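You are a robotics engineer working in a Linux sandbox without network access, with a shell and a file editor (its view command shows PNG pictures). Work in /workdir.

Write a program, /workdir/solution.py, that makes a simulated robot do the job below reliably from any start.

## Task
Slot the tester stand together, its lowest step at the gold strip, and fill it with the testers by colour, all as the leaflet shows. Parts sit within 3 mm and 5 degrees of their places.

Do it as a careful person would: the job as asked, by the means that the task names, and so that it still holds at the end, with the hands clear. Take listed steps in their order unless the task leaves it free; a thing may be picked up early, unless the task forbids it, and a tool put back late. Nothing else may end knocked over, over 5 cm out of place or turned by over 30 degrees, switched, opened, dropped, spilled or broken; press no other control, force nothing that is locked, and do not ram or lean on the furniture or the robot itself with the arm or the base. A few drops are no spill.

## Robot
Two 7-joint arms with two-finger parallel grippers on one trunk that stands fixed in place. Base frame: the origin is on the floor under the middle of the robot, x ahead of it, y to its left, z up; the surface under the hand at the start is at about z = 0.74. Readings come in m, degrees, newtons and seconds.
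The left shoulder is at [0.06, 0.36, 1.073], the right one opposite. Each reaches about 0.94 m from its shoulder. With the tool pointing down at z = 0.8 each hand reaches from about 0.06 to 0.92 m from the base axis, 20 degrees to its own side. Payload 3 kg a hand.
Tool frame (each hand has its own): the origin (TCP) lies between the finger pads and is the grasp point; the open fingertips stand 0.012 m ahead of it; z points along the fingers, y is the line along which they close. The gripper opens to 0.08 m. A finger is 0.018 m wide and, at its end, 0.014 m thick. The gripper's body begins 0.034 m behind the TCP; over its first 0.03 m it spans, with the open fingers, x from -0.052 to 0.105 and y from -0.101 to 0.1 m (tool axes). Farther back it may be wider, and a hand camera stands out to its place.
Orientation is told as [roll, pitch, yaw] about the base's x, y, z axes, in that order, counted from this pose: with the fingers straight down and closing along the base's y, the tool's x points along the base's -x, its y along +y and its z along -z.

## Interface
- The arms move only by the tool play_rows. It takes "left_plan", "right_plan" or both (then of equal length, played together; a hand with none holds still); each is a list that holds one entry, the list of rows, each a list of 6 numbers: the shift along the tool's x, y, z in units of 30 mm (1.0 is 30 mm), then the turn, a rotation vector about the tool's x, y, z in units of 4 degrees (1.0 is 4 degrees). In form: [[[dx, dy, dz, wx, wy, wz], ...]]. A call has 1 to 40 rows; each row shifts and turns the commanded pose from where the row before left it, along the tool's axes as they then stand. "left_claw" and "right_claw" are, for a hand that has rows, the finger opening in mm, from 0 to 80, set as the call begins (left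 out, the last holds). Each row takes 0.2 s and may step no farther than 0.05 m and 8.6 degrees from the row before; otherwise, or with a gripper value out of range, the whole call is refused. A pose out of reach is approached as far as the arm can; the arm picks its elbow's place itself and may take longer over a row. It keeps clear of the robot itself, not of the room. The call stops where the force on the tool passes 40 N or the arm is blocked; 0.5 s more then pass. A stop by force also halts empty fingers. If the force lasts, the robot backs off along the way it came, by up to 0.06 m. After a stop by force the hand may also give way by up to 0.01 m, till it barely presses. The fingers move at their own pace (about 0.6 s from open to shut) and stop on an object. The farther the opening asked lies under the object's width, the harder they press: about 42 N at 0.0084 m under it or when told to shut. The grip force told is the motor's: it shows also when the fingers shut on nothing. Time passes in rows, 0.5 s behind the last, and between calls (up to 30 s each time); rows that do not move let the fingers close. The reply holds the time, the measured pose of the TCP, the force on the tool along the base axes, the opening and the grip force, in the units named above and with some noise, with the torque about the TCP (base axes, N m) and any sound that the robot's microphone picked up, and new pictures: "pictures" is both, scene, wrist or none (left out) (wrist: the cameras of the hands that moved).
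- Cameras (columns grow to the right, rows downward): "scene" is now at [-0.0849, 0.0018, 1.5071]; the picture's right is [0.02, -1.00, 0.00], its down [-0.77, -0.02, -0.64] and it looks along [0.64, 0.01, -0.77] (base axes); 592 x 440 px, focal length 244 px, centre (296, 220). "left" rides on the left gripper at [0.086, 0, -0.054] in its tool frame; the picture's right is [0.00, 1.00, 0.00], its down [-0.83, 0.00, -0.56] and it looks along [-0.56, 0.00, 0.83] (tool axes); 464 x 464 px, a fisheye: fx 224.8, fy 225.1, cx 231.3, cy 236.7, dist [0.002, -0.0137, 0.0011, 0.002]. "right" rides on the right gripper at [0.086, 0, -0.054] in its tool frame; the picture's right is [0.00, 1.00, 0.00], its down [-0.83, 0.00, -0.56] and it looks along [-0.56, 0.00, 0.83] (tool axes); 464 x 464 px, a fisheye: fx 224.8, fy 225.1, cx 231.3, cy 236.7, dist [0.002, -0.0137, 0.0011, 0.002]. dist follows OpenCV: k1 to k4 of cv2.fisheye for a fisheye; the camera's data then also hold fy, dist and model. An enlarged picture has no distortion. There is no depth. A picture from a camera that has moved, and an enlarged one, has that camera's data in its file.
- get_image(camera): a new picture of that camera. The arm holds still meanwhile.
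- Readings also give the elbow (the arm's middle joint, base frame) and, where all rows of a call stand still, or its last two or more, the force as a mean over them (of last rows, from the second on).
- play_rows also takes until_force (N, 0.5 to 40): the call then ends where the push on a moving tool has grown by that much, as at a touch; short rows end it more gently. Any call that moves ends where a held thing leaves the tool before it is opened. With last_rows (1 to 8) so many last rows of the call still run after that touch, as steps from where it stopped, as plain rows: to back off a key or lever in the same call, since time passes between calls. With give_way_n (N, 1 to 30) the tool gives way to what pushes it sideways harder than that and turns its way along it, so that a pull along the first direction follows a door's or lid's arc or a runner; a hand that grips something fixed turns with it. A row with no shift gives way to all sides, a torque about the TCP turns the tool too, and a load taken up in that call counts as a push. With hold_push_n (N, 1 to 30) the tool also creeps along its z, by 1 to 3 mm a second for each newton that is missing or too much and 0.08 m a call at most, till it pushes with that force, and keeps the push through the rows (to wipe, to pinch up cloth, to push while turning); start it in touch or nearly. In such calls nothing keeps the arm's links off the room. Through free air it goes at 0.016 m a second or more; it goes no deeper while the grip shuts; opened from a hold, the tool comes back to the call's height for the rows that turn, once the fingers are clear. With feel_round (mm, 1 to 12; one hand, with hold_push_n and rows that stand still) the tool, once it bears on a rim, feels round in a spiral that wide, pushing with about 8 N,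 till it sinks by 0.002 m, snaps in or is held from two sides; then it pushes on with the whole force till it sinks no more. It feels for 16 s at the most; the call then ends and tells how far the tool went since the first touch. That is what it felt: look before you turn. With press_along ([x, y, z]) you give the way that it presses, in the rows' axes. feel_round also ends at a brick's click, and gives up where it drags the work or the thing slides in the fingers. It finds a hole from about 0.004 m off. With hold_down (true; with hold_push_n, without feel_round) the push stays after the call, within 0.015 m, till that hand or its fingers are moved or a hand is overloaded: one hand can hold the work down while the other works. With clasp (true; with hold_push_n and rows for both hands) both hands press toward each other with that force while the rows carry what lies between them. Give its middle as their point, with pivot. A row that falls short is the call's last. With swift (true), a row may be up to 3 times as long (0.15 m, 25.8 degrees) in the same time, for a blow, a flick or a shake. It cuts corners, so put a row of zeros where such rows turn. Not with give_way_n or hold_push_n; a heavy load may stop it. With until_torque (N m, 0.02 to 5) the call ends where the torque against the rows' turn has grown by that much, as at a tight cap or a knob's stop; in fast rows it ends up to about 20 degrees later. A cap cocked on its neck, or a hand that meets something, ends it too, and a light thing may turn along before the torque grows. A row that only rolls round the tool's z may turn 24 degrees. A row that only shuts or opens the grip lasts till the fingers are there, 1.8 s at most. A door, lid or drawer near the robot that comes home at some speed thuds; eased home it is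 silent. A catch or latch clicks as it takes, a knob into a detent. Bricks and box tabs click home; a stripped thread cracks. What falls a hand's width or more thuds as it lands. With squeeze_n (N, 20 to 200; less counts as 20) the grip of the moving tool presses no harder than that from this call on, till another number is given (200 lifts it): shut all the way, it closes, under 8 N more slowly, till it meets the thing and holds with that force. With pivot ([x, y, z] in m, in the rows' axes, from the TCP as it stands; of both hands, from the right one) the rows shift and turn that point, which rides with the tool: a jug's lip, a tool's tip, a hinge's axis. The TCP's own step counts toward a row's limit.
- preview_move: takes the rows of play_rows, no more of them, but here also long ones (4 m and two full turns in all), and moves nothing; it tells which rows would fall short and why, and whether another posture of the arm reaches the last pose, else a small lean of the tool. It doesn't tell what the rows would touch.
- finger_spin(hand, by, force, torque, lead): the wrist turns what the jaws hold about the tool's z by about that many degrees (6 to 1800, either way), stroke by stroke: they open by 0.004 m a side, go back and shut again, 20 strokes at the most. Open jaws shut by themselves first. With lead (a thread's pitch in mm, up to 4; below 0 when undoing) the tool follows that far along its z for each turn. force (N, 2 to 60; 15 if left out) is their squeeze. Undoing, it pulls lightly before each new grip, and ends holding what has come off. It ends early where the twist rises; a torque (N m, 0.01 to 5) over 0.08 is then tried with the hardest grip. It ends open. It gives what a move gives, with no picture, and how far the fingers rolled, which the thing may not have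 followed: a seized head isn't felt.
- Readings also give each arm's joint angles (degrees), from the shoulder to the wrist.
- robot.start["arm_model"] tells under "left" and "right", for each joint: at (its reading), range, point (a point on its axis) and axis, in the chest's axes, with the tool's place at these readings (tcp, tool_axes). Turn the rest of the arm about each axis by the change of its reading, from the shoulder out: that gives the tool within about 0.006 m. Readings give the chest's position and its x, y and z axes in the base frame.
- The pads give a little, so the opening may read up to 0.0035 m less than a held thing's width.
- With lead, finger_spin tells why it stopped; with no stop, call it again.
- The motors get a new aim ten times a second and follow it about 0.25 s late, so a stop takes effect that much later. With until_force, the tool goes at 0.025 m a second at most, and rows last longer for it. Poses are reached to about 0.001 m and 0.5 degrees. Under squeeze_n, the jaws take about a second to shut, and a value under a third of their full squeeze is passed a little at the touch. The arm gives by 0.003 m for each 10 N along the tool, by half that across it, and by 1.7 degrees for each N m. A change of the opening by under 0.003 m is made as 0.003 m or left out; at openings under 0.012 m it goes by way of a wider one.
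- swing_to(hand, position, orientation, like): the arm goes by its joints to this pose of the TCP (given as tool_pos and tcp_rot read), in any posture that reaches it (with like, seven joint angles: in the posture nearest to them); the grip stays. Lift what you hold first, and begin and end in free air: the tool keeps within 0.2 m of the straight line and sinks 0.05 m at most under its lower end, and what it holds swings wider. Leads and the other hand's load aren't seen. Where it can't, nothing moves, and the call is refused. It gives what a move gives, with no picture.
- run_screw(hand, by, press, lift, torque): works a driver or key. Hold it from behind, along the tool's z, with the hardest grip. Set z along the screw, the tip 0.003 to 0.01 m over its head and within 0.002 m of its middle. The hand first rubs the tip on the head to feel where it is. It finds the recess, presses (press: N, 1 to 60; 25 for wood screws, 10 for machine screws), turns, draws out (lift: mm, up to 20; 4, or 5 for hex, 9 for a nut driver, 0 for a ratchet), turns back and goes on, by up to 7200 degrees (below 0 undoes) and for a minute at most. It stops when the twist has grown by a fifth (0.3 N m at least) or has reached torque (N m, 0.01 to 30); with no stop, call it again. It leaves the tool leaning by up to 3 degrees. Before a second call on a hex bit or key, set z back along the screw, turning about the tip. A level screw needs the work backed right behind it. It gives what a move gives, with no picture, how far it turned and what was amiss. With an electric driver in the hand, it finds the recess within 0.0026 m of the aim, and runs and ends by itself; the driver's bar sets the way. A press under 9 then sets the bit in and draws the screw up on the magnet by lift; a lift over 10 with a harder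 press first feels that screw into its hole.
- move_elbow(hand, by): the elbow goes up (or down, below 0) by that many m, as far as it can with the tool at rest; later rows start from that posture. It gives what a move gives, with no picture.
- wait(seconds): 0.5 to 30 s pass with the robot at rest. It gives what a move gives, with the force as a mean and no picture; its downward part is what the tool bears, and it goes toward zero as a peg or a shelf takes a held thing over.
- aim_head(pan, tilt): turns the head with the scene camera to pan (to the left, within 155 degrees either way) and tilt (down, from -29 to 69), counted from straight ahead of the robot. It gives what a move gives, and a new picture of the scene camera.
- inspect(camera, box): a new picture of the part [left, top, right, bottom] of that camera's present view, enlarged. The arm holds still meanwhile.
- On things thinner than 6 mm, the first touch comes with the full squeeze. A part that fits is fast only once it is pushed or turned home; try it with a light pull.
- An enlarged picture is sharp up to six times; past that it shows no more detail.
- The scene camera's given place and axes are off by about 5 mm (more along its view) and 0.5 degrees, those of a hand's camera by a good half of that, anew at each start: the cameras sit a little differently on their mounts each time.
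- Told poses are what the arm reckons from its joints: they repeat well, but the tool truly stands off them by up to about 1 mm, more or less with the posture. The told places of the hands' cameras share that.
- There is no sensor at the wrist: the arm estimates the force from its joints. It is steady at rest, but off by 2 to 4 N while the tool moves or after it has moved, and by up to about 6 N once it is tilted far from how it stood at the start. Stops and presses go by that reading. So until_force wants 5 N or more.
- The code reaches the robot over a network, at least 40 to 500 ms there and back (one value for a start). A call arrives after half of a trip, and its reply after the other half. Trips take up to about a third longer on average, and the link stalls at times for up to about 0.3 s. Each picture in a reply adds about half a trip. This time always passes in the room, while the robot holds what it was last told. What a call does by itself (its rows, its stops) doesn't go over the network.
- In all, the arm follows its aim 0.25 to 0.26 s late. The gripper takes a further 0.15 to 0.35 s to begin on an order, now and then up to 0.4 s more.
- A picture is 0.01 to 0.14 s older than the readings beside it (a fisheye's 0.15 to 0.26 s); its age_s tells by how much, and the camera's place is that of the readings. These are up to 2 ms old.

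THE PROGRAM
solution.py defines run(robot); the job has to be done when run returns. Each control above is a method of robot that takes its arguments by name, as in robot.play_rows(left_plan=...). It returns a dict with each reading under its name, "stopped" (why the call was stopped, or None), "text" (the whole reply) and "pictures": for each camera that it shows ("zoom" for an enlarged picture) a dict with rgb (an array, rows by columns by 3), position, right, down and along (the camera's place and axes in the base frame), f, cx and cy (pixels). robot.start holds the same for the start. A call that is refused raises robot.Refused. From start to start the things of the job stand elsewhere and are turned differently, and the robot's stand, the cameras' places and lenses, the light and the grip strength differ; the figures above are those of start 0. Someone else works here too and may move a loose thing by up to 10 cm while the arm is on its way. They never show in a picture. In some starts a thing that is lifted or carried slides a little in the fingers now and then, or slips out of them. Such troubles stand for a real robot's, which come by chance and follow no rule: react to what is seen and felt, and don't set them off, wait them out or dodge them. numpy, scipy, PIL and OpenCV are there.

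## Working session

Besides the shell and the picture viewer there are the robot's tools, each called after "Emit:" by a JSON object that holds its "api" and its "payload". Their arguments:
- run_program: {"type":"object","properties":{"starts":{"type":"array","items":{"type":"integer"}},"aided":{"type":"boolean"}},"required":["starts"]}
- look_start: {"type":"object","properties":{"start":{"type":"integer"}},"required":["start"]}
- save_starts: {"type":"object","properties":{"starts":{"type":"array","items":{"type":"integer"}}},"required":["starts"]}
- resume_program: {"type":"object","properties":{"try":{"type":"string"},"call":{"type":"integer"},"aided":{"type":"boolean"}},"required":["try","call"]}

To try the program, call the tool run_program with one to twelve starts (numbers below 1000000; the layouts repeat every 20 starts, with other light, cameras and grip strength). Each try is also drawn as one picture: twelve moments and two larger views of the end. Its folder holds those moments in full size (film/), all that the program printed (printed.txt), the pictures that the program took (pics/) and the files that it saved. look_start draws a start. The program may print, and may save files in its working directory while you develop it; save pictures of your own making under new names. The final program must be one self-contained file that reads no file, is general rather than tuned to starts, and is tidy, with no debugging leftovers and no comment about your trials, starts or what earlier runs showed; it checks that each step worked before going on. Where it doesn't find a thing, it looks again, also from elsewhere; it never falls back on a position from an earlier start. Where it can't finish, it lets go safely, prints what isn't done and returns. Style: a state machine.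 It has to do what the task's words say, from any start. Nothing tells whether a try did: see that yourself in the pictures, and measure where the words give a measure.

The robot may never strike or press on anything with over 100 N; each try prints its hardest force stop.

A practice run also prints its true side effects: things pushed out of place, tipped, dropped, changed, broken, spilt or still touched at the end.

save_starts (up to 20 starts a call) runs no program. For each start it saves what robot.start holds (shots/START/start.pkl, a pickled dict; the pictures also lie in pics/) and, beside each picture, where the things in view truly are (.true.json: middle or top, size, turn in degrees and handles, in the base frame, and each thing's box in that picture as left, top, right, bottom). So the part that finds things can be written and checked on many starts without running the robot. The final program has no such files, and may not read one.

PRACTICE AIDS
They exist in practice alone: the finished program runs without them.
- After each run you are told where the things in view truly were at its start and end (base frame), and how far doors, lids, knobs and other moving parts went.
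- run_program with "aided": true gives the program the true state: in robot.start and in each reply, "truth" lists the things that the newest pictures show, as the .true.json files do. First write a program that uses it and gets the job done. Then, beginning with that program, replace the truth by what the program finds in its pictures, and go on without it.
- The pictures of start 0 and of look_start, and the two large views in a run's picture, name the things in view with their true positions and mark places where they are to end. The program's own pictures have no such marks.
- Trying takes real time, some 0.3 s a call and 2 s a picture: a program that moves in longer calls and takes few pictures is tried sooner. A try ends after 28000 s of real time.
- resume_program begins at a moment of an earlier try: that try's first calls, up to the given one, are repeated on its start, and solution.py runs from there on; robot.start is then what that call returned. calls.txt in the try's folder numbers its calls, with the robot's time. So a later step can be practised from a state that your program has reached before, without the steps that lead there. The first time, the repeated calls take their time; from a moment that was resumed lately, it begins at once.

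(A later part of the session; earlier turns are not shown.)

Emit:
{"api": "run_program", "payload": {"starts": [4,12,14,15,17,18,2,8], "aided": true}}

```text
start 4: the program ran to its end; ended at 264 s after 146 calls; force stops 0; side effects: none; picture: runs/045_start4/film.png
truly, at the start (base frame, m): stand plinth middle [0.592, -0.071, 0.753], turned -86.0 degrees; stepped cheek middle [0.632, -0.265, 0.82], turned -1.0 degrees; stepped cheek middle [0.631, -0.315, 0.82], turned -1.0 degrees; cross brace middle [0.629, -0.365, 0.766], turned -1.0 degrees; header sign middle [0.628, -0.415, 0.801], turned -1.0 degrees; tester pot middle [0.422, -0.031, 0.76], turned 132.0 degrees; tester pot middle [0.355, 0.161, 0.76], turned -76.0 degrees; tester pot middle [0.347, -0.376, 0.76], turned 179.0 degrees; pot shelf middle [0.604, 0.214, 0.746], turned 0.0 degrees; tester dropper middle [0.401, 0.284, 0.784], turned -179.0 degrees; tester dropper middle [0.407, -0.422, 0.784], turned -167.0 degrees; tester dropper middle [0.33, -0.268, 0.784], turned 80.0 degrees; tester dropper middle [0.373, 0.098, 0.784], turned -157.0 degrees; bottle shelf middle [0.567, 0.128, 0.746], turned -2.0 degrees; tester spray middle [0.424, -0.296, 0.784], turned 43.0 degrees; tester spray middle [0.353, -0.158, 0.784], turned 22.0 degrees
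truly, at the end (base frame, m): stand plinth middle [0.592, -0.071, 0.753], turned -86.0 degrees; stepped cheek middle [0.59, 0.037, 0.826], turned 4.0 degrees; stepped cheek middle [0.604, -0.179, 0.826], turned 4.0 degrees; cross brace middle [0.629, -0.366, 0.766], turned -1.0 degrees; header sign middle [0.628, -0.419, 0.801], turned -1.0 degrees; tester pot middle [0.422, -0.031, 0.76], turned 132.0 degrees; tester pot middle [0.355, 0.161, 0.76], turned -76.0 degrees; tester pot middle [0.347, -0.376, 0.76], turned 179.0 degrees; pot shelf middle [0.604, 0.214, 0.746], turned 0.0 degrees; tester dropper middle [0.401, 0.284, 0.784], turned -179.0 degrees; tester dropper middle [0.407, -0.422, 0.784], turned -167.0 degrees; tester dropper middle [0.33, -0.268, 0.784], turned 80.0 degrees; tester dropper middle [0.373, 0.098, 0.784], turned -157.0 degrees; bottle shelf middle [0.567, 0.128, 0.746], turned -2.0 degrees; tester spray middle [0.424, -0.296, 0.784], turned 43.0 degrees; tester spray middle [0.353, -0.158, 0.784], turned 22.0 degrees
DROP left cheek 120.0
DROP right cheek 15.0
Not done: cross brace, pot shelf, middle shelf, top shelf, header sign, pink spray, purple spray, teal spray, black spray, brown dropper, red dropper, orange dropper, blue dropper, white pot, yellow pot, green pot

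start 12: the program ran to its end; ended at 249 s after 133 calls; force stops 0; side effects: none; picture: runs/045_start12/film.png
truly, at the start (base frame, m): stand plinth middle [0.711, -0.055, 0.753], turned -94.0 degrees; stepped cheek middle [0.73, -0.243, 0.82], turned -2.0 degrees; stepped cheek middle [0.728, -0.293, 0.82], turned -2.0 degrees; cross brace middle [0.726, -0.343, 0.766], turned -2.0 degrees; header sign middle [0.724, -0.393, 0.801], turned -2.0 degrees; tester pot middle [0.524, -0.293, 0.76], turned 112.0 degrees; tester pot middle [0.514, 0.035, 0.76], turned 54.0 degrees; tester pot middle [0.684, -0.507, 0.76], turned -111.0 degrees; pot shelf middle [0.685, 0.255, 0.746], turned 0.0 degrees; tester dropper middle [0.5, 0.396, 0.784], turned -51.0 degrees; tester dropper middle [0.437, -0.289, 0.784], turned 110.0 degrees; tester dropper middle [0.463, 0.254, 0.784], turned -34.0 degrees; tester dropper middle [0.514, -0.08, 0.784], turned 135.0 degrees; bottle shelf middle [0.642, 0.162, 0.746], turned -10.0 degrees; tester spray middle [0.47, 0.142, 0.784], turned 156.0 degrees; tester spray middle [0.433, -0.36, 0.784], turned 166.0 degrees
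truly, at the end (base frame, m): stand plinth middle [0.711, -0.055, 0.753], turned -94.0 degrees; stepped cheek middle [0.723, 0.053, 0.826], turned -4.0 degrees; stepped cheek middle [0.709, -0.163, 0.826], turned -4.0 degrees; cross brace middle [0.726, -0.343, 0.766], turned -2.0 degrees; header sign middle [0.724, -0.397, 0.801], turned -2.0 degrees; tester pot middle [0.524, -0.293, 0.76], turned 112.0 degrees; tester pot middle [0.514, 0.035, 0.76], turned 54.0 degrees; tester pot middle [0.684, -0.507, 0.76], turned -111.0 degrees; pot shelf middle [0.685, 0.255, 0.746], turned 0.0 degrees; tester dropper middle [0.5, 0.396, 0.784], turned -51.0 degrees; tester dropper middle [0.437, -0.289, 0.784], turned 110.0 degrees; tester dropper middle [0.463, 0.254, 0.784], turned -34.0 degrees; tester dropper middle [0.514, -0.08, 0.784], turned 135.0 degrees; bottle shelf middle [0.642, 0.162, 0.746], turned -10.0 degrees; tester spray middle [0.47, 0.142, 0.784], turned 156.0 degrees; tester spray middle [0.433, -0.36, 0.784], turned 166.0 degrees
DROP left cheek 40.0
DROP right cheek 40.0
Not done: cross brace, pot shelf, middle shelf, top shelf, header sign, pink spray, purple spray, teal spray, black spray, brown dropper, red dropper, orange dropper, blue dropper, white pot, yellow pot, green pot

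start 14: the program ran to its end; ended at 298 s after 141 calls; force stops 0; side effects: none; picture: runs/045_start14/film.png
truly, at the start (base frame, m): stand plinth middle [0.649, -0.038, 0.753], turned -92.0 degrees; stepped cheek middle [0.65, -0.238, 0.82], turned 6.0 degrees; stepped cheek middle [0.655, -0.288, 0.82], turned 6.0 degrees; cross brace middle [0.66, -0.338, 0.766], turned 6.0 degrees; header sign middle [0.665, -0.388, 0.801], turned 6.0 degrees; tester pot middle [0.461, -0.042, 0.76], turned -29.0 degrees; tester pot middle [0.484, 0.047, 0.76], turned -168.0 degrees; tester pot middle [0.411, -0.292, 0.76], turned -173.0 degrees; pot shelf middle [0.611, 0.235, 0.746], turned 10.0 degrees; tester dropper middle [0.433, 0.419, 0.784], turned -33.0 degrees; tester dropper middle [0.44, -0.413, 0.784], turned 98.0 degrees; tester dropper middle [0.447, 0.126, 0.784], turned -22.0 degrees; tester dropper middle [0.398, -0.003, 0.784], turned -102.0 degrees; bottle shelf middle [0.652, 0.144, 0.746], turned 0.0 degrees; tester spray middle [0.632, 0.437, 0.784], turned 58.0 degrees; tester spray middle [0.437, -0.208, 0.784], turned -48.0 degrees
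truly, at the end (base frame, m): stand plinth middle [0.649, -0.038, 0.753], turned -92.0 degrees; stepped cheek middle [0.657, 0.07, 0.826], turned -2.0 degrees; stepped cheek middle [0.799, -0.07, 0.764], turned -55.0 degrees; cross brace middle [0.66, -0.338, 0.766], turned 6.0 degrees; header sign middle [0.665, -0.388, 0.801], turned 6.0 degrees; tester pot middle [0.461, -0.042, 0.76], turned -29.0 degrees; tester pot middle [0.484, 0.047, 0.76], turned -168.0 degrees; tester pot middle [0.411, -0.292, 0.76], turned -173.0 degrees; pot shelf middle [0.611, 0.235, 0.746], turned 10.0 degrees; tester dropper middle [0.433, 0.419, 0.784], turned -33.0 degrees; tester dropper middle [0.44, -0.413, 0.784], turned 98.0 degrees; tester dropper middle [0.447, 0.126, 0.784], turned -22.0 degrees; tester dropper middle [0.398, -0.003, 0.784], turned -102.0 degrees; bottle shelf middle [0.652, 0.144, 0.746], turned 0.0 degrees; tester spray middle [0.632, 0.437, 0.784], turned 58.0 degrees; tester spray middle [0.437, -0.208, 0.784], turned -48.0 degrees
DROP left cheek 40.0
DROP right cheek 120.0
Not done: right cheek, cross brace, pot shelf, middle shelf, top shelf, header sign, pink spray, purple spray, teal spray, black spray, brown dropper, red dropper, orange dropper, blue dropper, white pot, yellow pot, green pot

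start 15: the program ran to its end; ended at 349 s after 147 calls; force stops 0; side effects: none; picture: runs/045_start15/film.png
truly, at the start (base frame, m): stand plinth middle [0.504, -0.08, 0.753], turned 2.0 degrees; stepped cheek middle [0.505, -0.282, 0.82], turned -17.0 degrees; stepped cheek middle [0.49, -0.329, 0.82], turned -17.0 degrees; cross brace middle [0.476, -0.377, 0.766], turned -17.0 degrees; header sign middle [0.461, -0.425, 0.801], turned -17.0 degrees; tester pot middle [0.253, -0.436, 0.76], turned -91.0 degrees; tester pot middle [0.346, 0.42, 0.76], turned -59.0 degrees; tester pot middle [0.309, -0.031, 0.76], turned -87.0 degrees; pot shelf middle [0.468, 0.262, 0.746], turned 0.0 degrees; tester dropper middle [0.242, 0.158, 0.784], turned -177.0 degrees; tester dropper middle [0.234, -0.135, 0.784], turned 7.0 degrees; tester dropper middle [0.315, 0.054, 0.784], turned 140.0 degrees; tester dropper middle [0.481, 0.084, 0.784], turned -7.0 degrees; bottle shelf middle [0.485, 0.17, 0.746], turned 0.0 degrees; tester spray middle [0.311, -0.147, 0.784], turned 138.0 degrees; tester spray middle [0.242, -0.274, 0.784], turned -106.0 degrees
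truly, at the end (base frame, m): stand plinth middle [0.504, -0.08, 0.753], turned 2.0 degrees; stepped cheek middle [0.396, -0.079, 0.826], turned 92.0 degrees; stepped cheek middle [0.612, -0.072, 0.826], turned 92.0 degrees; cross brace middle [0.476, -0.377, 0.766], turned -17.0 degrees; header sign middle [0.461, -0.425, 0.801], turned -17.0 degrees; tester pot middle [0.253, -0.436, 0.76], turned -91.0 degrees; tester pot middle [0.346, 0.42, 0.76], turned -59.0 degrees; tester pot middle [0.309, -0.031, 0.76], turned -87.0 degrees; pot shelf middle [0.468, 0.262, 0.746], turned 0.0 degrees; tester dropper middle [0.242, 0.158, 0.784], turned -177.0 degrees; tester dropper middle [0.234, -0.135, 0.784], turned 7.0 degrees; tester dropper middle [0.315, 0.054, 0.784], turned 140.0 degrees; tester dropper middle [0.481, 0.084, 0.784], turned -7.0 degrees; bottle shelf middle [0.485, 0.17, 0.746], turned 0.0 degrees; tester spray middle [0.311, -0.147, 0.784], turned 138.0 degrees; tester spray middle [0.242, -0.274, 0.784], turned -106.0 degrees
DROP left cheek 40.0
DROP right cheek 40.0
Not done: cross brace, pot shelf, middle shelf, top shelf, header sign, pink spray, purple spray, teal spray, black spray, brown dropper, red dropper, orange dropper, blue dropper, white pot, yellow pot, green pot

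start 17: the program ran to its end; ended at 227 s after 131 calls; force stops 0; side effects: none; picture: runs/045_start17/film.png
truly, at the start (base frame, m): stand plinth middle [0.503, -0.039, 0.753], turned -94.0 degrees; stepped cheek middle [0.602, -0.226, 0.82], turned -1.0 degrees; stepped cheek middle [0.601, -0.276, 0.82], turned -1.0 degrees; cross brace middle [0.6, -0.326, 0.766], turned -1.0 degrees; header sign middle [0.6, -0.376, 0.801], turned -1.0 degrees; tester pot middle [0.328, -0.224, 0.76], turned 41.0 degrees; tester pot middle [0.268, 0.221, 0.76], turned 18.0 degrees; tester pot middle [0.354, -0.375, 0.76], turned -47.0 degrees; pot shelf middle [0.471, 0.265, 0.746], turned 3.0 degrees; tester dropper middle [0.29, 0.123, 0.784], turned 20.0 degrees; tester dropper middle [0.387, -0.3, 0.784], turned 150.0 degrees; tester dropper middle [0.295, 0.35, 0.784], turned -6.0 degrees; tester dropper middle [0.258, -0.144, 0.784], turned 39.0 degrees; bottle shelf middle [0.471, 0.184, 0.746], turned 0.0 degrees; tester spray middle [0.291, -0.043, 0.784], turned -90.0 degrees; tester spray middle [0.341, -0.445, 0.784], turned -4.0 degrees
truly, at the end (base frame, m): stand plinth middle [0.503, -0.039, 0.753], turned -94.0 degrees; stepped cheek middle [0.515, 0.069, 0.826], turned -4.0 degrees; stepped cheek middle [0.499, -0.147, 0.826], turned -4.0 degrees; cross brace middle [0.6, -0.326, 0.766], turned -1.0 degrees; header sign middle [0.6, -0.38, 0.801], turned -1.0 degrees; tester pot middle [0.328, -0.224, 0.76], turned 41.0 degrees; tester pot middle [0.268, 0.221, 0.76], turned 18.0 degrees; tester pot middle [0.354, -0.375, 0.76], turned -47.0 degrees; pot shelf middle [0.471, 0.265, 0.746], turned 3.0 degrees; tester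 dropper middle [0.29, 0.123, 0.784], turned 20.0 degrees; tester dropper middle [0.387, -0.3, 0.784], turned 150.0 degrees; tester dropper middle [0.295, 0.35, 0.784], turned -6.0 degrees; tester dropper middle [0.258, -0.144, 0.784], turned 39.0 degrees; bottle shelf middle [0.471, 0.184, 0.746], turned 0.0 degrees; tester spray middle [0.291, -0.043, 0.784], turned -90.0 degrees; tester spray middle [0.341, -0.445, 0.784], turned -4.0 degrees
DROP left cheek 80.0
DROP right cheek 40.0
Not done: cross brace, pot shelf, middle shelf, top shelf, header sign, pink spray, purple spray, teal spray, black spray, brown dropper, red dropper, orange dropper, blue dropper, white pot, yellow pot, green pot

start 18: the program ran to its end; ended at 260 s after 148 calls; force stops 0; side effects: none; picture: runs/045_start18/film.png
truly, at the start (base frame, m): stand plinth middle [0.611, 0.053, 0.753], turned -91.0 degrees; stepped cheek middle [0.599, -0.161, 0.82], turned 5.0 degrees; stepped cheek middle [0.603, -0.211, 0.82], turned 5.0 degrees; cross brace middle [0.607, -0.261, 0.766], turned 5.0 degrees; header sign middle [0.612, -0.31, 0.801], turned 5.0 degrees; tester pot middle [0.379, -0.019, 0.76], turned -38.0 degrees; tester pot middle [0.425, 0.202, 0.76], turned -33.0 degrees; tester pot middle [0.393, -0.205, 0.76], turned -125.0 degrees; pot shelf middle [0.603, 0.349, 0.746], turned 2.0 degrees; tester dropper middle [0.358, 0.268, 0.784], turned 36.0 degrees; tester dropper middle [0.458, -0.38, 0.784], turned 132.0 degrees; tester dropper middle [0.425, 0.341, 0.784], turned 88.0 degrees; tester dropper middle [0.374, -0.113, 0.784], turned 41.0 degrees; bottle shelf middle [0.613, 0.259, 0.746], turned 0.0 degrees; tester spray middle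 [0.441, 0.28, 0.784], turned 103.0 degrees; tester spray middle [0.37, 0.127, 0.784], turned 140.0 degrees
truly, at the end (base frame, m): stand plinth middle [0.611, 0.053, 0.753], turned -91.0 degrees; stepped cheek middle [0.617, 0.161, 0.826], turned -1.0 degrees; stepped cheek middle [0.615, -0.055, 0.826], turned 0.0 degrees; cross brace middle [0.607, -0.261, 0.766], turned 5.0 degrees; header sign middle [0.612, -0.31, 0.801], turned 5.0 degrees; tester pot middle [0.379, -0.019, 0.76], turned -38.0 degrees; tester pot middle [0.425, 0.202, 0.76], turned -33.0 degrees; tester pot middle [0.393, -0.205, 0.76], turned -125.0 degrees; pot shelf middle [0.603, 0.349, 0.746], turned 2.0 degrees; tester dropper middle [0.358, 0.268, 0.784], turned 36.0 degrees; tester dropper middle [0.458, -0.38, 0.784], turned 132.0 degrees; tester dropper middle [0.425, 0.341, 0.784], turned 88.0 degrees; tester dropper middle [0.374, -0.113, 0.784], turned 41.0 degrees; bottle shelf middle [0.613, 0.259, 0.746], turned 0.0 degrees; tester spray middle [0.441, 0.28, 0.784], turned 103.0 degrees; tester spray middle [0.37, 0.127, 0.784], turned 140.0 degrees
DROP left cheek 80.0
DROP right cheek 15.0
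Not done: cross brace, pot shelf, middle shelf, top shelf, header sign, pink spray, purple spray, teal spray, black spray, brown dropper, red dropper, orange dropper, blue dropper, white pot, yellow pot, green pot

start 2: the program ran to its end; ended at 282 s after 134 calls; force stops 0; side effects: none; picture: runs/045_start2/film.png
truly, at the start (base frame, m): stand plinth middle [0.591, 0.016, 0.753], turned -101.0 degrees; stepped cheek middle [0.59, -0.181, 0.82], turned 2.0 degrees; stepped cheek middle [0.592, -0.231, 0.82], turned 2.0 degrees; cross brace middle [0.594, -0.281, 0.766], turned 2.0 degrees; header sign middle [0.596, -0.331, 0.801], turned 2.0 degrees; tester pot middle [0.433, -0.407, 0.76], turned -12.0 degrees; tester pot middle [0.34, 0.242, 0.76], turned -74.0 degrees; tester pot middle [0.373, -0.21, 0.76], turned 105.0 degrees; pot shelf middle [0.589, 0.322, 0.746], turned -1.0 degrees; tester dropper middle [0.413, 0.209, 0.784], turned -92.0 degrees; tester dropper middle [0.642, -0.395, 0.784], turned -61.0 degrees; tester dropper middle [0.346, -0.117, 0.784], turned 28.0 degrees; tester dropper middle [0.413, -0.121, 0.784], turned 5.0 degrees; bottle shelf middle [0.589, 0.222, 0.746], turned 2.0 degrees; tester spray middle [0.41, -0.046, 0.784], turned -177.0 degrees; tester spray middle [0.513, -0.436, 0.784], turned -116.0 degrees
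truly, at the end (base frame, m): stand plinth middle [0.591, 0.016, 0.753], turned -101.0 degrees; stepped cheek middle [0.617, 0.121, 0.826], turned -11.0 degrees; stepped cheek middle [0.574, -0.091, 0.826], turned -11.0 degrees; cross brace middle [0.594, -0.281, 0.766], turned 2.0 degrees; header sign middle [0.596, -0.335, 0.801], turned 2.0 degrees; tester pot middle [0.433, -0.407, 0.76], turned -12.0 degrees; tester pot middle [0.34, 0.242, 0.76], turned -74.0 degrees; tester pot middle [0.373, -0.21, 0.76], turned 105.0 degrees; pot shelf middle [0.589, 0.322, 0.746], turned -1.0 degrees; tester dropper middle [0.413, 0.209, 0.784], turned -92.0 degrees; tester dropper middle [0.642, -0.395, 0.784], turned -61.0 degrees; tester dropper middle [0.346, -0.117, 0.784], turned 28.0 degrees; tester dropper middle [0.413, -0.121, 0.784], turned 5.0 degrees; bottle shelf middle [0.589, 0.222, 0.746], turned 2.0 degrees; tester spray middle [0.41, -0.046, 0.784], turned -177.0 degrees; tester spray middle [0.513, -0.436, 0.784], turned -116.0 degrees
DROP left cheek 15.0
DROP right cheek 120.0
Not done: cross brace, pot shelf, middle shelf, top shelf, header sign, pink spray, purple spray, teal spray, black spray, brown dropper, red dropper, orange dropper, blue dropper, white pot, yellow pot, green pot

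start 8: the program ran to its end; ended at 244 s after 131 calls; force stops 0; side effects: none; picture: runs/045_start8/film.png
truly, at the start (base frame, m): stand plinth middle [0.613, -0.032, 0.753], turned -84.0 degrees; stepped cheek middle [0.596, -0.229, 0.82], turned -1.0 degrees; stepped cheek middle [0.595, -0.279, 0.82], turned -1.0 degrees; cross brace middle [0.594, -0.329, 0.766], turned -1.0 degrees; header sign middle [0.593, -0.379, 0.801], turned -1.0 degrees; tester pot middle [0.419, -0.149, 0.76], turned 37.0 degrees; tester pot middle [0.405, 0.095, 0.76], turned -83.0 degrees; tester pot middle [0.348, -0.245, 0.76], turned 59.0 degrees; pot shelf middle [0.551, 0.276, 0.746], turned 0.0 degrees; tester dropper middle [0.401, 0.212, 0.784], turned 150.0 degrees; tester dropper middle [0.765, -0.443, 0.784], turned 167.0 degrees; tester dropper middle [0.367, 0.348, 0.784], turned 18.0 degrees; tester dropper middle [0.36, -0.02, 0.784], turned 141.0 degrees; bottle shelf middle [0.586, 0.175, 0.746], turned -3.0 degrees; tester spray middle [0.333, 0.112, 0.784], turned -16.0 degrees; tester spray middle [0.464, -0.501, 0.784], turned -48.0 degrees
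truly, at the end (base frame, m): stand plinth middle [0.613, -0.032, 0.753], turned -84.0 degrees; stepped cheek middle [0.608, 0.076, 0.826], turned 6.0 degrees; stepped cheek middle [0.628, -0.139, 0.826], turned 6.0 degrees; cross brace middle [0.594, -0.329, 0.766], turned -1.0 degrees; header sign middle [0.593, -0.379, 0.801], turned -1.0 degrees; tester pot middle [0.419, -0.149, 0.76], turned 37.0 degrees; tester pot middle [0.405, 0.095, 0.76], turned -83.0 degrees; tester pot middle [0.348, -0.245, 0.76], turned 59.0 degrees; pot shelf middle [0.551, 0.276, 0.746], turned 0.0 degrees; tester dropper middle [0.401, 0.212, 0.784], turned 150.0 degrees; tester dropper middle [0.765, -0.443, 0.784], turned 167.0 degrees; tester dropper middle [0.367, 0.348, 0.784], turned 18.0 degrees; tester dropper middle [0.36, -0.02, 0.784], turned 141.0 degrees; bottle shelf middle [0.586, 0.175, 0.746], turned -3.0 degrees; tester spray middle [0.333, 0.112, 0.784], turned -16.0 degrees; tester spray middle [0.464, -0.501, 0.784], turned -48.0 degrees
DROP left cheek 80.0
DROP right cheek 15.0
Not done: cross brace, pot shelf, middle shelf, top shelf, header sign, pink spray, purple spray, teal spray, black spray, brown dropper, red dropper, orange dropper, blue dropper, white pot, yellow pot, green pot
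```

```bash
cd /workdir && cp -r src tmp/src_ctx13a; grep -n "STATE\|DROP\|HOLD\|SLID\|STOP\|REFUSED" runs/045_start14/log.txt | cut -c1-170 | tail -50
```

```text
56: 45.6 #20 STATE take left cheek right turn 0 grip [0] seating True
66: 68.5 #27 DROP left cheek 40.0 [-14.   11.3]
70: 72.0 #30 STATE recover
71: 73.7 #31 STATE failed left cheek
72: 73.7 #31 STATE choose
73: 73.7 #31 STATE search
127: 87.4 #40    DROPPED left cheek True [ 638.6 -219.7  766.9  -85.2   -8.     6.6]
128: 87.4 #40 STATE choose
129: 87.4 #40 STATE take left cheek right turn 0 grip [19] seating False
140:113.3 #47 STATE lay_down
151:124.8 #53     play_ r 1 {'until_force': 9} [ 706.6 -537.6  879.9] [  0.  -65.   89.3] F [1.  1.4 1.9] gap 29.4 STOP the force on the tool changed by as much as was as
154:127.5 #55 STATE choose
155:127.5 #55 STATE take left cheek right turn 0 grip [0] seating True
165:139.9 #62 STATE put left cheek right turn 0 grip [0] seating True
209:161.7 #77    SLIDE left cheek r True end-home [0.3 0.1 0.2] miss 1.0 fails 1
211:164.3 #78 STATE check
222:167.4 #81 STATE choose
223:167.4 #81 STATE take right cheek right turn 0 grip [1] seating True
233:180.1 #88 DROP right cheek 120.0 [ -1.8 -10.2]
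237:184.0 #91 STATE recover
238:185.7 #92 STATE failed right cheek
239:185.7 #92 STATE choose
240:185.7 #92 STATE search
303:199.1 #101    DROPPED right cheek True [ 653.6 -276.8  765.3  -86.1   -5.3    5.2]
304:199.1 #101 STATE choose
305:199.1 #101 STATE take right cheek right turn 0 grip [19] seating False
315:227.1 #107 STATE lay_down
329:241.0 #115 STATE choose
330:241.0 #115 STATE take right cheek right turn 0 grip [0] seating True
340:253.3 #122 STATE put right cheek right turn 0 grip [0] seating True
342:257.0 #124     swing r 0  [ 688.4 -177.4  976. ] [ -0.2 -19.4  -1.9] F [-0.4  3.   0.5] gap 0.0 STOP the held thing left the tool heard: thud | stopped (right hand): 
343:257.0 #124 STATE recover
344:258.6 #125 STATE failed right cheek
345:258.6 #125 STATE choose
346:258.6 #125 STATE search
405:271.9 #134    DROPPED right cheek False 
471:297.7 #141    DROPPED right cheek True [ 750.9 -103.5  763.8  -82.7   47.   -38.5]
472:297.7 #141 STATE choose
473:297.7 #141 STATE choose
474:297.7 #141 STATE choose
475:297.7 #141 STATE choose
476:297.7 #141 STATE choose
477:297.7 #141 STATE choose
478:297.7 #141 STATE choose
479:297.7 #141 STATE choose
480:297.7 #141 STATE choose
481:297.7 #141 STATE choose
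482:297.7 #141 STATE choose
483:297.7 #141 STATE finish
484:297.7 #141 STATE report
```

View /workdir/runs/045_start14/film.png

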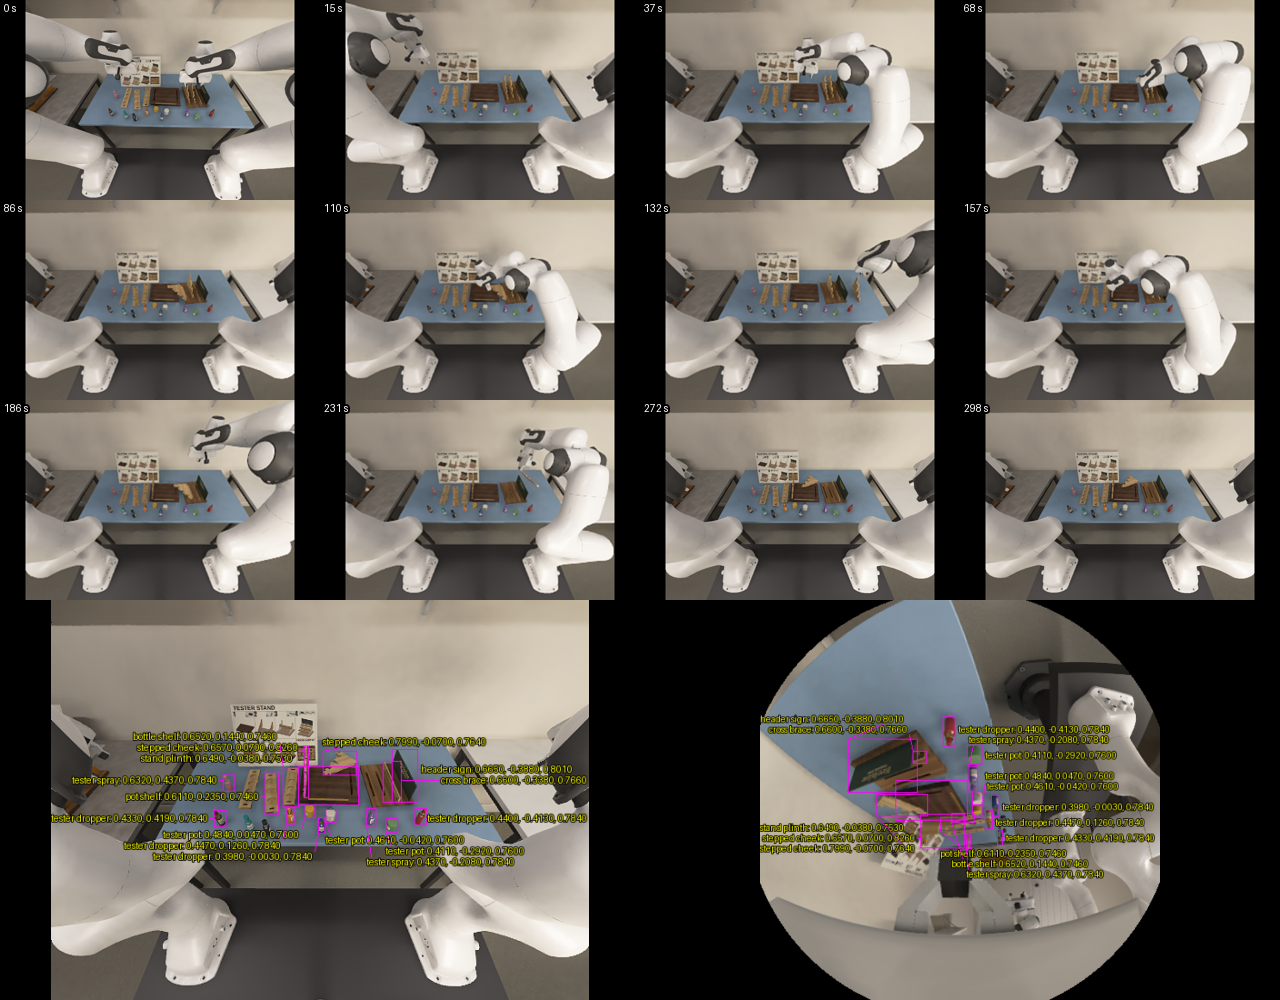

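```bash
cd /workdir && cat src/20_vision.py src/25_finding.py; awk 'length>120{n++} END{print n" lines >120"}' src/*.py; awk 'length>130{n++} END{print n" lines >130"}' src/*.py; which black ruff flake8 pyflakes autopep8 yapf; python3 -c "import pyflakes" 
```

```text
# ---------------------------------------------------------------------------------------------------
# Pictures
# ---------------------------------------------------------------------------------------------------

TABLE_RGB = np.array([116, 140, 165], np.float32) / 255
# Hue, saturation and brightness of each material, once a picture is balanced on the table's blue.
COLOURS = {
    "table": (210, 0.30, 0.60), "shade": (212, 0.30, 0.38), "wood": (39, 0.40, 0.68), "walnut": (23, 0.37, 0.32),
    "rack": (31, 0.48, 0.42), "sign": (110, 0.18, 0.20), "white": (60, 0.04, 0.80), "grey": (60, 0.04, 0.50),
    "yellow": (45, 0.69, 0.72), "green": (112, 0.32, 0.58), "pink": (340, 0.29, 0.72), "purple": (264, 0.44, 0.52),
    "teal": (178, 0.55, 0.52), "black": (220, 0.06, 0.21), "brown": (17, 0.52, 0.33), "red": (2, 0.63, 0.50),
    "orange": (28, 0.70, 0.72), "blue": (228, 0.55, 0.48),
}


def sample(image, pixels):
    """The image's values at an array of pixels with three axes; 0 outside."""
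    pixels = np.clip(pixels, -1e4, 1e4).astype(np.float32)
    return cv2.remap(image, pixels[..., 0], pixels[..., 1], cv2.INTER_LINEAR)


class View:
    """A picture, with the pose of its camera and the solids of the hand that carries it."""

    def __init__(self, picture, correction=np.eye(4), hand=()):
        self.rgb = np.asarray(picture["rgb"], np.float32) / 255
        axes = np.array([picture["right"], picture["down"], picture["along"]], float).T
        self.told = frame(np.array(picture["position"]) * 1000, Rotation.from_matrix(axes).as_matrix())
        self.pose = self.told @ correction
        self.focal = np.array([picture["f"], picture.get("fy", picture["f"])], float)
        self.centre = np.array([picture["cx"], picture["cy"]], float)
        self.distortion = picture["dist"] if picture.get("model") == "fisheye" else None
        self.size = np.array(self.rgb.shape[1::-1])
        self.hand = list(hand)

    @property
    def eye(self):
        return self.pose[:3, 3]

    def project(self, points):
        """Pixels of points that are given in the camera's axes."""
        if self.distortion is None:
            return self.centre + self.focal * points[..., :2] / np.maximum(points[..., 2:], 1e-3)
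        radius = np.maximum(np.hypot(points[..., 0], points[..., 1]), 1e-9)
        angle = np.minimum(np.arctan2(radius, points[..., 2]), 1.5)
        bent = angle * (1 + sum(k * angle ** (2 * i + 2) for i, k in enumerate(self.distortion)))
        return self.centre + self.focal * points[..., :2] * (bent / radius)[..., None]

    def pixels(self, points):
        return self.project(apply(inverse(self.pose), points))

    def contains(self, pixels, margin=3):
        inside = ((pixels > margin) & (pixels < self.size - 1 - margin)).all(-1)
        if self.distortion is not None:
            inside &= np.linalg.norm(pixels - self.centre, axis=-1) < self.size[0] / 2 + 14 - margin
        return inside

    def shows(self, points, blockers):
        """Which of the points are in sight."""
        seen = sample(self.free, self.pixels(points)[None])[0] > 0.99
        for solid in blockers:
            seen &= ~solid.hides(self.eye, points + unit(self.eye - points), grow=-0.2)
        return seen

    def share(self, materials):
        return sum(self.materials[name] for name in materials) * self.free

    @cached_property
    def free(self):
        """1 where the picture shows the room, 0 where it shows the hand or nothing."""
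        mask = self.contains(grid(*map(np.arange, self.size)), 0).reshape(self.size).T.astype(np.uint8).copy()
        for solid in self.hand:
            points = solid.skin(8)
            for piece in np.array_split(points[np.argsort(self.pixels(points)[:, 0])], 1 + len(points) // 150):
                cv2.fillConvexPoly(mask, cv2.convexHull(self.pixels(piece).round().astype(np.int32)), 0)
        return cv2.erode(mask, np.ones((7, 7), np.uint8)).astype(np.float32)

    @cached_property
    def gradient(self):
        """The change of each colour along x and y, as a share of the brightness round about."""
        smooth, level = (cv2.GaussianBlur(self.rgb, (0, 0), blur) for blur in (0.8, 6))
        return [cv2.Sobel(smooth, cv2.CV_32F, dx, 1 - dx, scale=1 / 8) / (level + 0.12) for dx in (1, 0)]

    @cached_property
    def balanced(self):
        """The picture scaled so that the table has its own blue."""
        pixels = self.pixels(grid(np.arange(300, 800, 8), np.arange(-550, 550, 8), [TABLE_Z]))[None]
        seen = sample(self.rgb, pixels)[sample(self.free, pixels) > 0.99]
        blueness = (seen[:, 2] - seen[:, 0]) / (seen.sum(1) + 0.1)
        if len(seen) < 30:
            return self.rgb
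        table = seen[blueness > np.percentile(blueness, 90) - 0.045]
        return cv2.GaussianBlur(self.rgb, (0, 0), 0.6) * TABLE_RGB / np.median(table, 0)

    @cached_property
    def materials(self):
        """For each material, how likely each pixel shows it."""
        hue, saturation, brightness = cv2.split(cv2.cvtColor(self.balanced.astype(np.float32), cv2.COLOR_RGB2HSV))
        hue, brightness = np.radians(hue), np.log(brightness + 0.04)
        likely = {}
        for name, (h, s, v) in COLOURS.items():
            off_hue = 2 * saturation * s * (1 - np.cos(hue - np.float32(np.radians(h)))) / 0.055 ** 2
            off_rest = ((saturation - s) / (0.05 + 0.1 * s)) ** 2 + ((brightness - np.float32(np.log(v + 0.04))) / 0.24) ** 2
            likely[name] = (1 + (off_hue + off_rest) / 8) ** -5
        total = sum(likely.values()) + 0.002
        return {name: (value / total).astype(np.float32) for name, value in likely.items()}


# ---------------------------------------------------------------------------------------------------
# Measuring things, by their edges
# ---------------------------------------------------------------------------------------------------

@dataclass
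class Fit:
    pose: np.ndarray
    quality: float  # the share of the expected edges that the pictures show
    count: int      # how many edge samples were expected
    shown: float = 1.0  # their share of those that would show if nothing hid them

    def beats(self, other):
        """Whether this fit is clearly the better one."""
        return self.quality > other.quality + 0.1 and self.quality * self.count > 1.15 * other.quality * other.count


def edge_profiles(view, pixels, normals, reach):
    """The strength (0 to 1) of edges found across each expected edge, and their exact offsets."""
    offsets = np.arange(-reach - 1, reach + 2)
    line = pixels[:, None] + offsets[:, None] * normals[:, None]
    tangents = normals[:, ::-1] * (1, -1)
    gx, gy = (sum(sample(part, line + along * tangents[:, None]) for along in (-1.5, 0, 1.5)) / 3 for part in view.gradient)
    across, along = (np.linalg.norm(gx * way[:, :1, None] + gy * way[:, 1:, None], axis=-1) for way in (normals, tangents))
    before, here, after = across[:, :-2], across[:, 1:-1], across[:, 2:]
    clean = np.maximum(here - 1.5 * along[:, 1:-1], 0) ** 2
    strength = clean / (clean + 0.025 ** 2) * (here > before) * (here >= after) * view.contains(line[:, 1:-1])
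    return strength, offsets[1:-1] + 0.5 * (after - before) / np.maximum(2 * here - before - after, 1e-9)


def gather_edges(shape, views, placing, guess, spread, blockers):
    """For the shape's edges in sight: how they move with each unknown, and the edges found near them."""
    found = []
    for view in views:
        to_camera = placing(guess, view)
        points, tangents = shape.edges(inverse(to_camera)[:3, 3])
        pixels = view.project(apply(to_camera, points))
        ways = view.project(apply(to_camera, points + 0.1 * tangents)) - pixels
        lengths = np.linalg.norm(ways, axis=1)
        seen = view.contains(pixels) & (lengths * np.linalg.norm(apply(to_camera, points), axis=1) > 0.02 * view.focal[0])
        in_room = apply(view.pose @ to_camera, points)
        for solid in list(blockers) + view.hand:
            seen &= ~solid.hides(view.eye, in_room + 1.0 * unit(view.eye - in_room), grow=-0.2)
        if seen.any():
            points, pixels, normals = points[seen], pixels[seen], unit(ways[seen, ::-1] * (1, -1))
            slopes = [((view.project(apply(placing(guess + 0.01 * step, view), points)) - pixels) * normals).sum(1) * 100
                      for step in np.eye(len(guess))]
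            found.append((view, pixels, normals, np.array(slopes).T))
    if not found:
        return None
    slopes = np.concatenate([item[3] for item in found])
    reach = int(np.clip(2.2 * np.percentile(np.linalg.norm(slopes * spread, axis=1), 85), 5, 60))
    profiles = [edge_profiles(view, pixels, normals, reach) for view, pixels, normals, _ in found]
    return slopes, np.concatenate([p[0] for p in profiles]), np.concatenate([p[1] for p in profiles])


def best_jump(slopes, strength, spread, guess, prior):
    """The change of the unknowns that lays most expected edges on found ones, by narrowing random trials."""
    random = np.random.default_rng(0)
    chosen = random.permutation(len(slopes))[:450]
    slopes, strength, reach = slopes[chosen], strength[chosen].astype(np.float32), strength.shape[1] // 2
    width = max(1.0, 0.2 * np.median(np.linalg.norm(slopes * spread, axis=1)))
    seeds, scatter = np.zeros((1, len(spread))), spread
    for _ in range(5):
        trials = seeds[random.integers(len(seeds), size=2500)] + random.normal(size=(2500, len(spread))) * scatter
        trials = np.concatenate([seeds, trials])
        padded = np.pad(strength, ((0, 0), (int(3 * width) + 2,) * 2))
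        near = np.max([np.roll(padded, k, 1) * np.exp(-0.5 * (k / width) ** 2)
                       for k in range(-int(2.5 * width), int(2.5 * width) + 1)], 0)
        columns = np.clip((trials @ slopes.T + reach + int(3 * width) + 2.5).astype(int), 0, near.shape[1] - 1)
        scores = near[np.arange(len(slopes)), columns].mean(1) - 0.002 * (((guess + trials) / prior) ** 2).sum(1)
        seeds = trials[np.argsort(-scores)[:25]]
        scatter, width = scatter * 0.45, max(0.9, width * 0.7)
    return seeds[0]


def fit_edges(shape, views, placing, prior, blockers=(), jumps=2):
    """Fit unknowns, expected near 0 within prior, where placing(unknowns, view) puts the shape in a camera."""
    prior = np.maximum(np.array(prior, float), 1e-4)
    guess = np.zeros(len(prior))
    for share in [1, 0.4, 0.4][:jumps] + [0, 0]:
        edges = gather_edges(shape, views, placing, guess, prior * share, blockers)
        if edges is None or len(edges[0]) < 12:
            return guess, 0.0, 0
        slopes, strength, offsets = edges
        change = best_jump(slopes, strength, prior * share, guess, prior) if share else np.zeros(len(prior))
        for width in (1.5, 1.0, 0.8, 0.7, 0.7):
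            misses = offsets - (slopes @ change)[:, None]
            match = strength * np.exp(-0.5 * (misses / width) ** 2)
            weights, misses = match.max(1), misses[np.arange(len(match)), match.argmax(1)]
            weighted = slopes.T * weights * min(1, 400 / len(weights))  # samples along an edge err alike
            change += np.linalg.solve(weighted @ slopes + np.diag(prior ** -2.0),
                                      weighted @ misses - (guess + change) / prior ** 2)
        guess, matched = guess + change, (np.abs(misses) < 1.0) & (weights > 0.15)
    telling = slopes[:, :2] ** 2 + 1e-9  # a shape that is off along one way still matches the edges that run that way
    return guess, float(min(matched.mean(), 0.2 + (matched @ telling / telling.sum(0)).min())), len(matched)


def fit_pose(shape, views, pose, prior, blockers=(), pivot=np.eye(4), jumps=2):
    """Measure a thing expected at pose; prior tells how far it may be off along and about the pivot's axes."""
    def placed(change):
        return pose @ pivot @ nudge(change) @ inverse(pivot)

    change, quality, count = fit_edges(shape, views, lambda change, view: inverse(view.pose) @ placed(change),
                                       prior, blockers, jumps)
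    unhidden = max(len(shape.edges(apply(inverse(placed(change)), view.eye))[0]) for view in views)
    return Fit(placed(change), quality, count, count / max(unhidden, 1))


def fit_camera(shots, plinth, camera_prior, play, blockers):
    """Correct a camera by its shots of the plinth, each a list of views from one place; the plinth may be off by play.

    Sets the views right, and gives the camera's correction and the plinth's fit.
    """
    def placing(change, view):
        return inverse(view.told @ nudge(change[:6])) @ plinth @ nudge(change[6:])

    def misses(change):
        return np.r_[np.ravel([apply(placing(change, shot[0]), corners) - there for shot, there in zip(shots, seen)]),
                     change / prior]

    prior = np.array([*camera_prior, play, play, 0.5, 1e-3, 1e-3, play / 4])
    corners, views = slab(-135, 135, -112, 112, 0, 200), sum(shots, [])
    seen = [apply(inverse(shot[0].pose) @ fit_pose(PLINTH, shot, plinth, (10, 10, 5, 0.4, 0.4, 1.5), blockers, jumps=3).pose,
                  corners) for shot in shots]
    rough = least_squares(misses, np.zeros(12), x_scale=prior).x
    fine, quality, count = fit_edges(PLINTH, views, lambda change, view: placing(rough + change, view), prior, blockers, jumps=0)
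    change = rough + fine
    for view in views:
        view.pose = view.told @ nudge(change[:6])
    return nudge(change[:6]), Fit(plinth @ nudge(change[6:] * (1, 1, 0, 0, 0, 1)), quality, count)

# ---------------------------------------------------------------------------------------------------
# Finding things, by colour first
# ---------------------------------------------------------------------------------------------------

CELL = 4.0


@dataclass
class Looks:
    """How a thing shows on the table: patches of (materials, weight, points) that count for or against it."""
    shape: Shape
    rest: np.ndarray  # the shape's pose over its spot on the table
    yaws: range
    patches: list
    least_quality: float = 0.0  # of the edges' fit

    def __post_init__(self):
        self.patches = [(names.split(), weight, np.array(points, float)) for names, weight, points in self.patches]

    def matches(self, view, area, count):
        """The spots within the area, a convex outline, where the patches suit a picture best."""
        rim = int(max(np.hypot(*points[:, :2].T).max() for _, _, points in self.patches) / CELL) + 2
        xs, ys = (np.arange(low - rim * CELL, high + rim * CELL, CELL) for low, high in zip(area.min(0), area.max(0)))
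        rows, columns = len(xs) - 2 * rim, len(ys) - 2 * rim
        scores = np.zeros((len(self.yaws), rows, columns), np.float32)
        for materials, weight, points in self.patches:
            for z in np.unique(points[:, 2]):
                pixels = view.pixels(grid(xs, ys, [TABLE_Z + z])).reshape(len(xs), len(ys), 2)
                layer = sample(view.share(materials), pixels) * np.float32(weight / len(points))
                for score, yaw in zip(scores, self.yaws):
                    for i, j in (apply(turn(z=yaw), points[points[:, 2] == z])[:, :2] / CELL).round().astype(int) + rim:
                        score += layer[i:i + rows, j:j + columns]
        inside = cv2.fillConvexPoly(np.zeros_like(scores[0]), ((area - area.min(0))[:, ::-1] / CELL).astype(np.int32), 1)
        best, best_yaw = scores.max(0) * inside, scores.argmax(0)
        for _ in range(count):
            i, j = np.unravel_index(best.argmax(), best.shape)
            if best[i, j] > 0.2:
                yield shift(xs[i + rim], ys[j + rim], TABLE_Z) @ turn(z=self.yaws[best_yaw[i, j]])
            cv2.circle(best, (int(j), int(i)), int(30 / CELL), -1, -1)

    def score(self, views, spot, blockers):
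        """How well the patches suit all the pictures, leaving out what is hidden."""
        total = 0.0
        for materials, weight, points in self.patches:
            points = apply(spot, points)
            shares = np.concatenate([sample(view.share(materials), view.pixels(points)[None])[0][view.shows(points, blockers)]
                                     for view in views])
            total += weight * shares.sum() / max(len(shares), 0.5 * len(points))
        return total

    def find(self, views, blockers, area):
        """All likely places, the best first, as (merit, pose); none of them overlaps a blocker."""
        count = 10 if isinstance(self.shape, Turned) else 3
        spots, found = [spot for view in views for spot in self.matches(view, area, count)], []
        scored = sorted(((self.score(views, spot, blockers), spot) for spot in spots), key=lambda item: -item[0])
        for score, spot in scored:
            known = any(distance(spot @ self.rest, pose) < 20 for _, pose in found)
            if score > 0.25 and not known and not self.shape.overlaps(spot @ self.rest, blockers):
                fit = fit_pose(self.shape, views, spot @ self.rest, (5, 5, 0, 0, 0, 2.5 * (len(self.yaws) > 1)), blockers,
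                               pivot=inverse(self.rest))
                if fit.quality > self.least_quality:
                    found.append((score * fit.quality * min(1, 0.4 + fit.shown), fit.pose))
        return sorted(found, key=lambda item: -item[0])


def border(x, y, z):
    points = slab(-x, x, -y, y, z)
    return points[(np.abs(points[:, :2]) > (x - 1, y - 1)).any(1)]


def rings(radius, heights, count=6):
    return [(*point, z) for z in heights for point in circle(radius, count)]


def shelf_looks(shape, level=0):
    """A shelf that lies so high over the table."""
    rails = np.r_[slab(-120, 120, -22, -22, 12, 16), slab(-120, 120, 22, 22, 12, 16), slab(-100, 100, 0, 0, 12)]
    patches = [("wood yellow", weight, points + (0, 0, level)) for weight, points in ((1, rails), (-0.7, border(134, 36, 12)))]
    return Looks(shape, shift(z=level), range(-90, 90, 4), patches)


def tester_looks(shape, materials):
    if shape is POT:
        inside, around = rings(13, (20, 40)) + rings(5, (40,)), rings(34, (20, 40), 10)
    else:
        inside, around = rings(7, (8, 48)) + rings(2, (76, 83)), rings(27, (8, 48, 83), 8)
    return Looks(shape, np.eye(4), range(1), [(materials, 1.2, inside), (materials, -1, around)], 0.44)


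def lying_looks(shape, materials):
    """A tester on its side, its top toward +x. A label may hide the colour of its lower half."""
    radius, half = shape.radius, shape.height / 2
    if shape is POT:
        top, body = grid([10, 14, 18], [-10, 0, 10], [radius]), grid([-16, -8], [-10, 0, 10], [radius])
    else:
        top, body = grid([31, 35, 39], [-2, 2], [radius]), grid([-39, 3], [-7, 0, 7], [radius])
    around = np.r_[grid([-half, 0, half], [-radius - 14, radius + 14], [radius]), grid([-half - 14, half + 14], [0], [radius])]
    patches = [(materials, 0.6, top), (materials + " white" * (shape is POT), 0.6, body), (materials, -1, around)]
    return Looks(shape, shift(-half, 0, radius) @ turn(y=90), range(0, 360, 8), patches, 0.48)


def board_looks(shape, materials):
    """A board that has fallen on the table or on the rack: on its lower edge, or flat on either face."""
    rim = shape.samples[np.abs(shape.samples[:, 3, 1]) > 0.9][::7]
    outline, outward = rim[:, 0] * (1, 0, 1), rim[:, 2]
    top = outline[outward[:, 2] > 0.9]
    upright = [(1.2, top), (-0.35, top + (0, 10, 0)), (-0.35, top - (0, 10, 0))]
    flat = [(1, outline - 6 * outward), (-0.8, outline + 8 * outward)]
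    for level in (0, 20):
        for roll, patches, step in ((0, upright, 2), (90, flat, 4), (-90, flat, 4)):
            rest = shift(z=level - apply(turn(x=roll), shape.skin)[:, 2].min()) @ turn(x=roll)
            yield Looks(shape, rest, range(0, 360, step),
                        [(materials, weight, apply(rest, points).round(1)) for weight, points in patches])


def loaded_rack():
    shape = Shape().add(RACK, np.eye(4))
    for part, slot in RACK_SLOTS:
        shape.add(part, slot)
    return shape


PLINTH_LOOKS = Looks(PLINTH, shift(z=26), range(-180, 180, 5), [
    ("walnut brown", 0.7, slab(-125, 125, -85, 102, 26, 30)), ("walnut brown", -0.6, border(150, 127, 26)),
    ("yellow wood orange", 0.4, slab(-80, 80, -105, -105, 26))])
RACK_LOOKS = Looks(loaded_rack(), shift(z=20), range(-180, 180, 5), [
    ("sign black", 0.6, grid(range(-115, 116, 23), [-75], [35, 60, 108])),
    ("rack wood walnut", 0.5, slab(-125, 125, -50, 85, 20, 30)), ("table shade", -0.5, border(127, 87, 20)),
    ("sign black", -0.6, grid([-140, 140], [-75], [35, 60, 108]))])
LEAFLET_LOOKS = Looks(LEAFLET, np.eye(4), range(-30, 31, 5), [
    ("white grey", 0.6, apply(LEAFLET_FACE, np.r_[grid([0], range(-200, 201, 25), [8]), grid([0], [-205, 205], [30, 60, 90])])),
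    ("white grey", -0.6, slab(-14, -14, -200, 200, 0)), ("table shade", 0.2, grid([-10, 10, 30], [-235, 235], [0])),
    ("table shade", -1, apply(LEAFLET_FACE, grid([0], range(-200, 201, 40), [30, 90]))),
    ("walnut brown wood rack sign", 0.5, apply(LEAFLET_FACE, grid([0], range(-180, -39, 20), [45, 60, 75])))])


def shelf_kind(views, pose):
    """The shelf whose pockets suit the pictures best."""
    def quality(pockets, radius):
        rims = Shape()
        for x in pockets:
            rims.rim(circle(radius, 32, (x, 0)), 12)
        return fit_pose(rims, views, pose, (1, 1, 0, 0, 0, 0), jumps=0).quality

    return POT_SHELF if quality(POT_POCKETS, 21) > quality(BOTTLE_POCKETS, 14.85) else BOTTLE_SHELF


def table_outline(view):
    """The convex outline of the table's top; seen at two levels, so that its side faces are left out."""
    xs, ys = np.arange(100, 1100, CELL), np.arange(-850, 850, CELL)
    levels = [grid(xs, ys, [z]).reshape(len(xs), len(ys), 3) for z in (TABLE_Z, TABLE_Z - 30)]
    outlines = []
    for points in levels:
        blue = sample(view.share(["table", "shade"]), view.pixels(points)) > 0.6
        wide = cv2.morphologyEx(blue.astype(np.uint8), cv2.MORPH_OPEN, np.ones((9, 9), np.uint8))
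        outlines.append(cv2.convexHull(points[wide > 0][:, :2].astype(np.float32)))
    return overlap(*outlines)


def overlap(outline, other):
    """The outline of what two convex outlines have in common."""
    corners = cv2.intersectConvexConvex(np.float32(outline), np.float32(other))[1]
    return np.float32(outline) if corners is None else corners[:, 0]
53 lines >120
6 lines >130which: no black in (/usr/local/sbin:/usr/local/bin:/usr/sbin:/usr/bin:/sbin:/bin)
which: no ruff in (/usr/local/sbin:/usr/local/bin:/usr/sbin:/usr/bin:/sbin:/bin)
which: no flake8 in (/usr/local/sbin:/usr/local/bin:/usr/sbin:/usr/bin:/sbin:/bin)
which: no pyflakes in (/usr/local/sbin:/usr/local/bin:/usr/sbin:/usr/bin:/sbin:/bin)
which: no autopep8 in (/usr/local/sbin:/usr/local/bin:/usr/sbin:/usr/bin:/sbin:/bin)
which: no yapf in (/usr/local/sbin:/usr/local/bin:/usr/sbin:/usr/bin:/sbin:/bin)
Traceback (most recent call last):
  File "<string>", line 1, in <module>
    import pyflakes
ModuleNotFoundError: No module named 'pyflakes'
```

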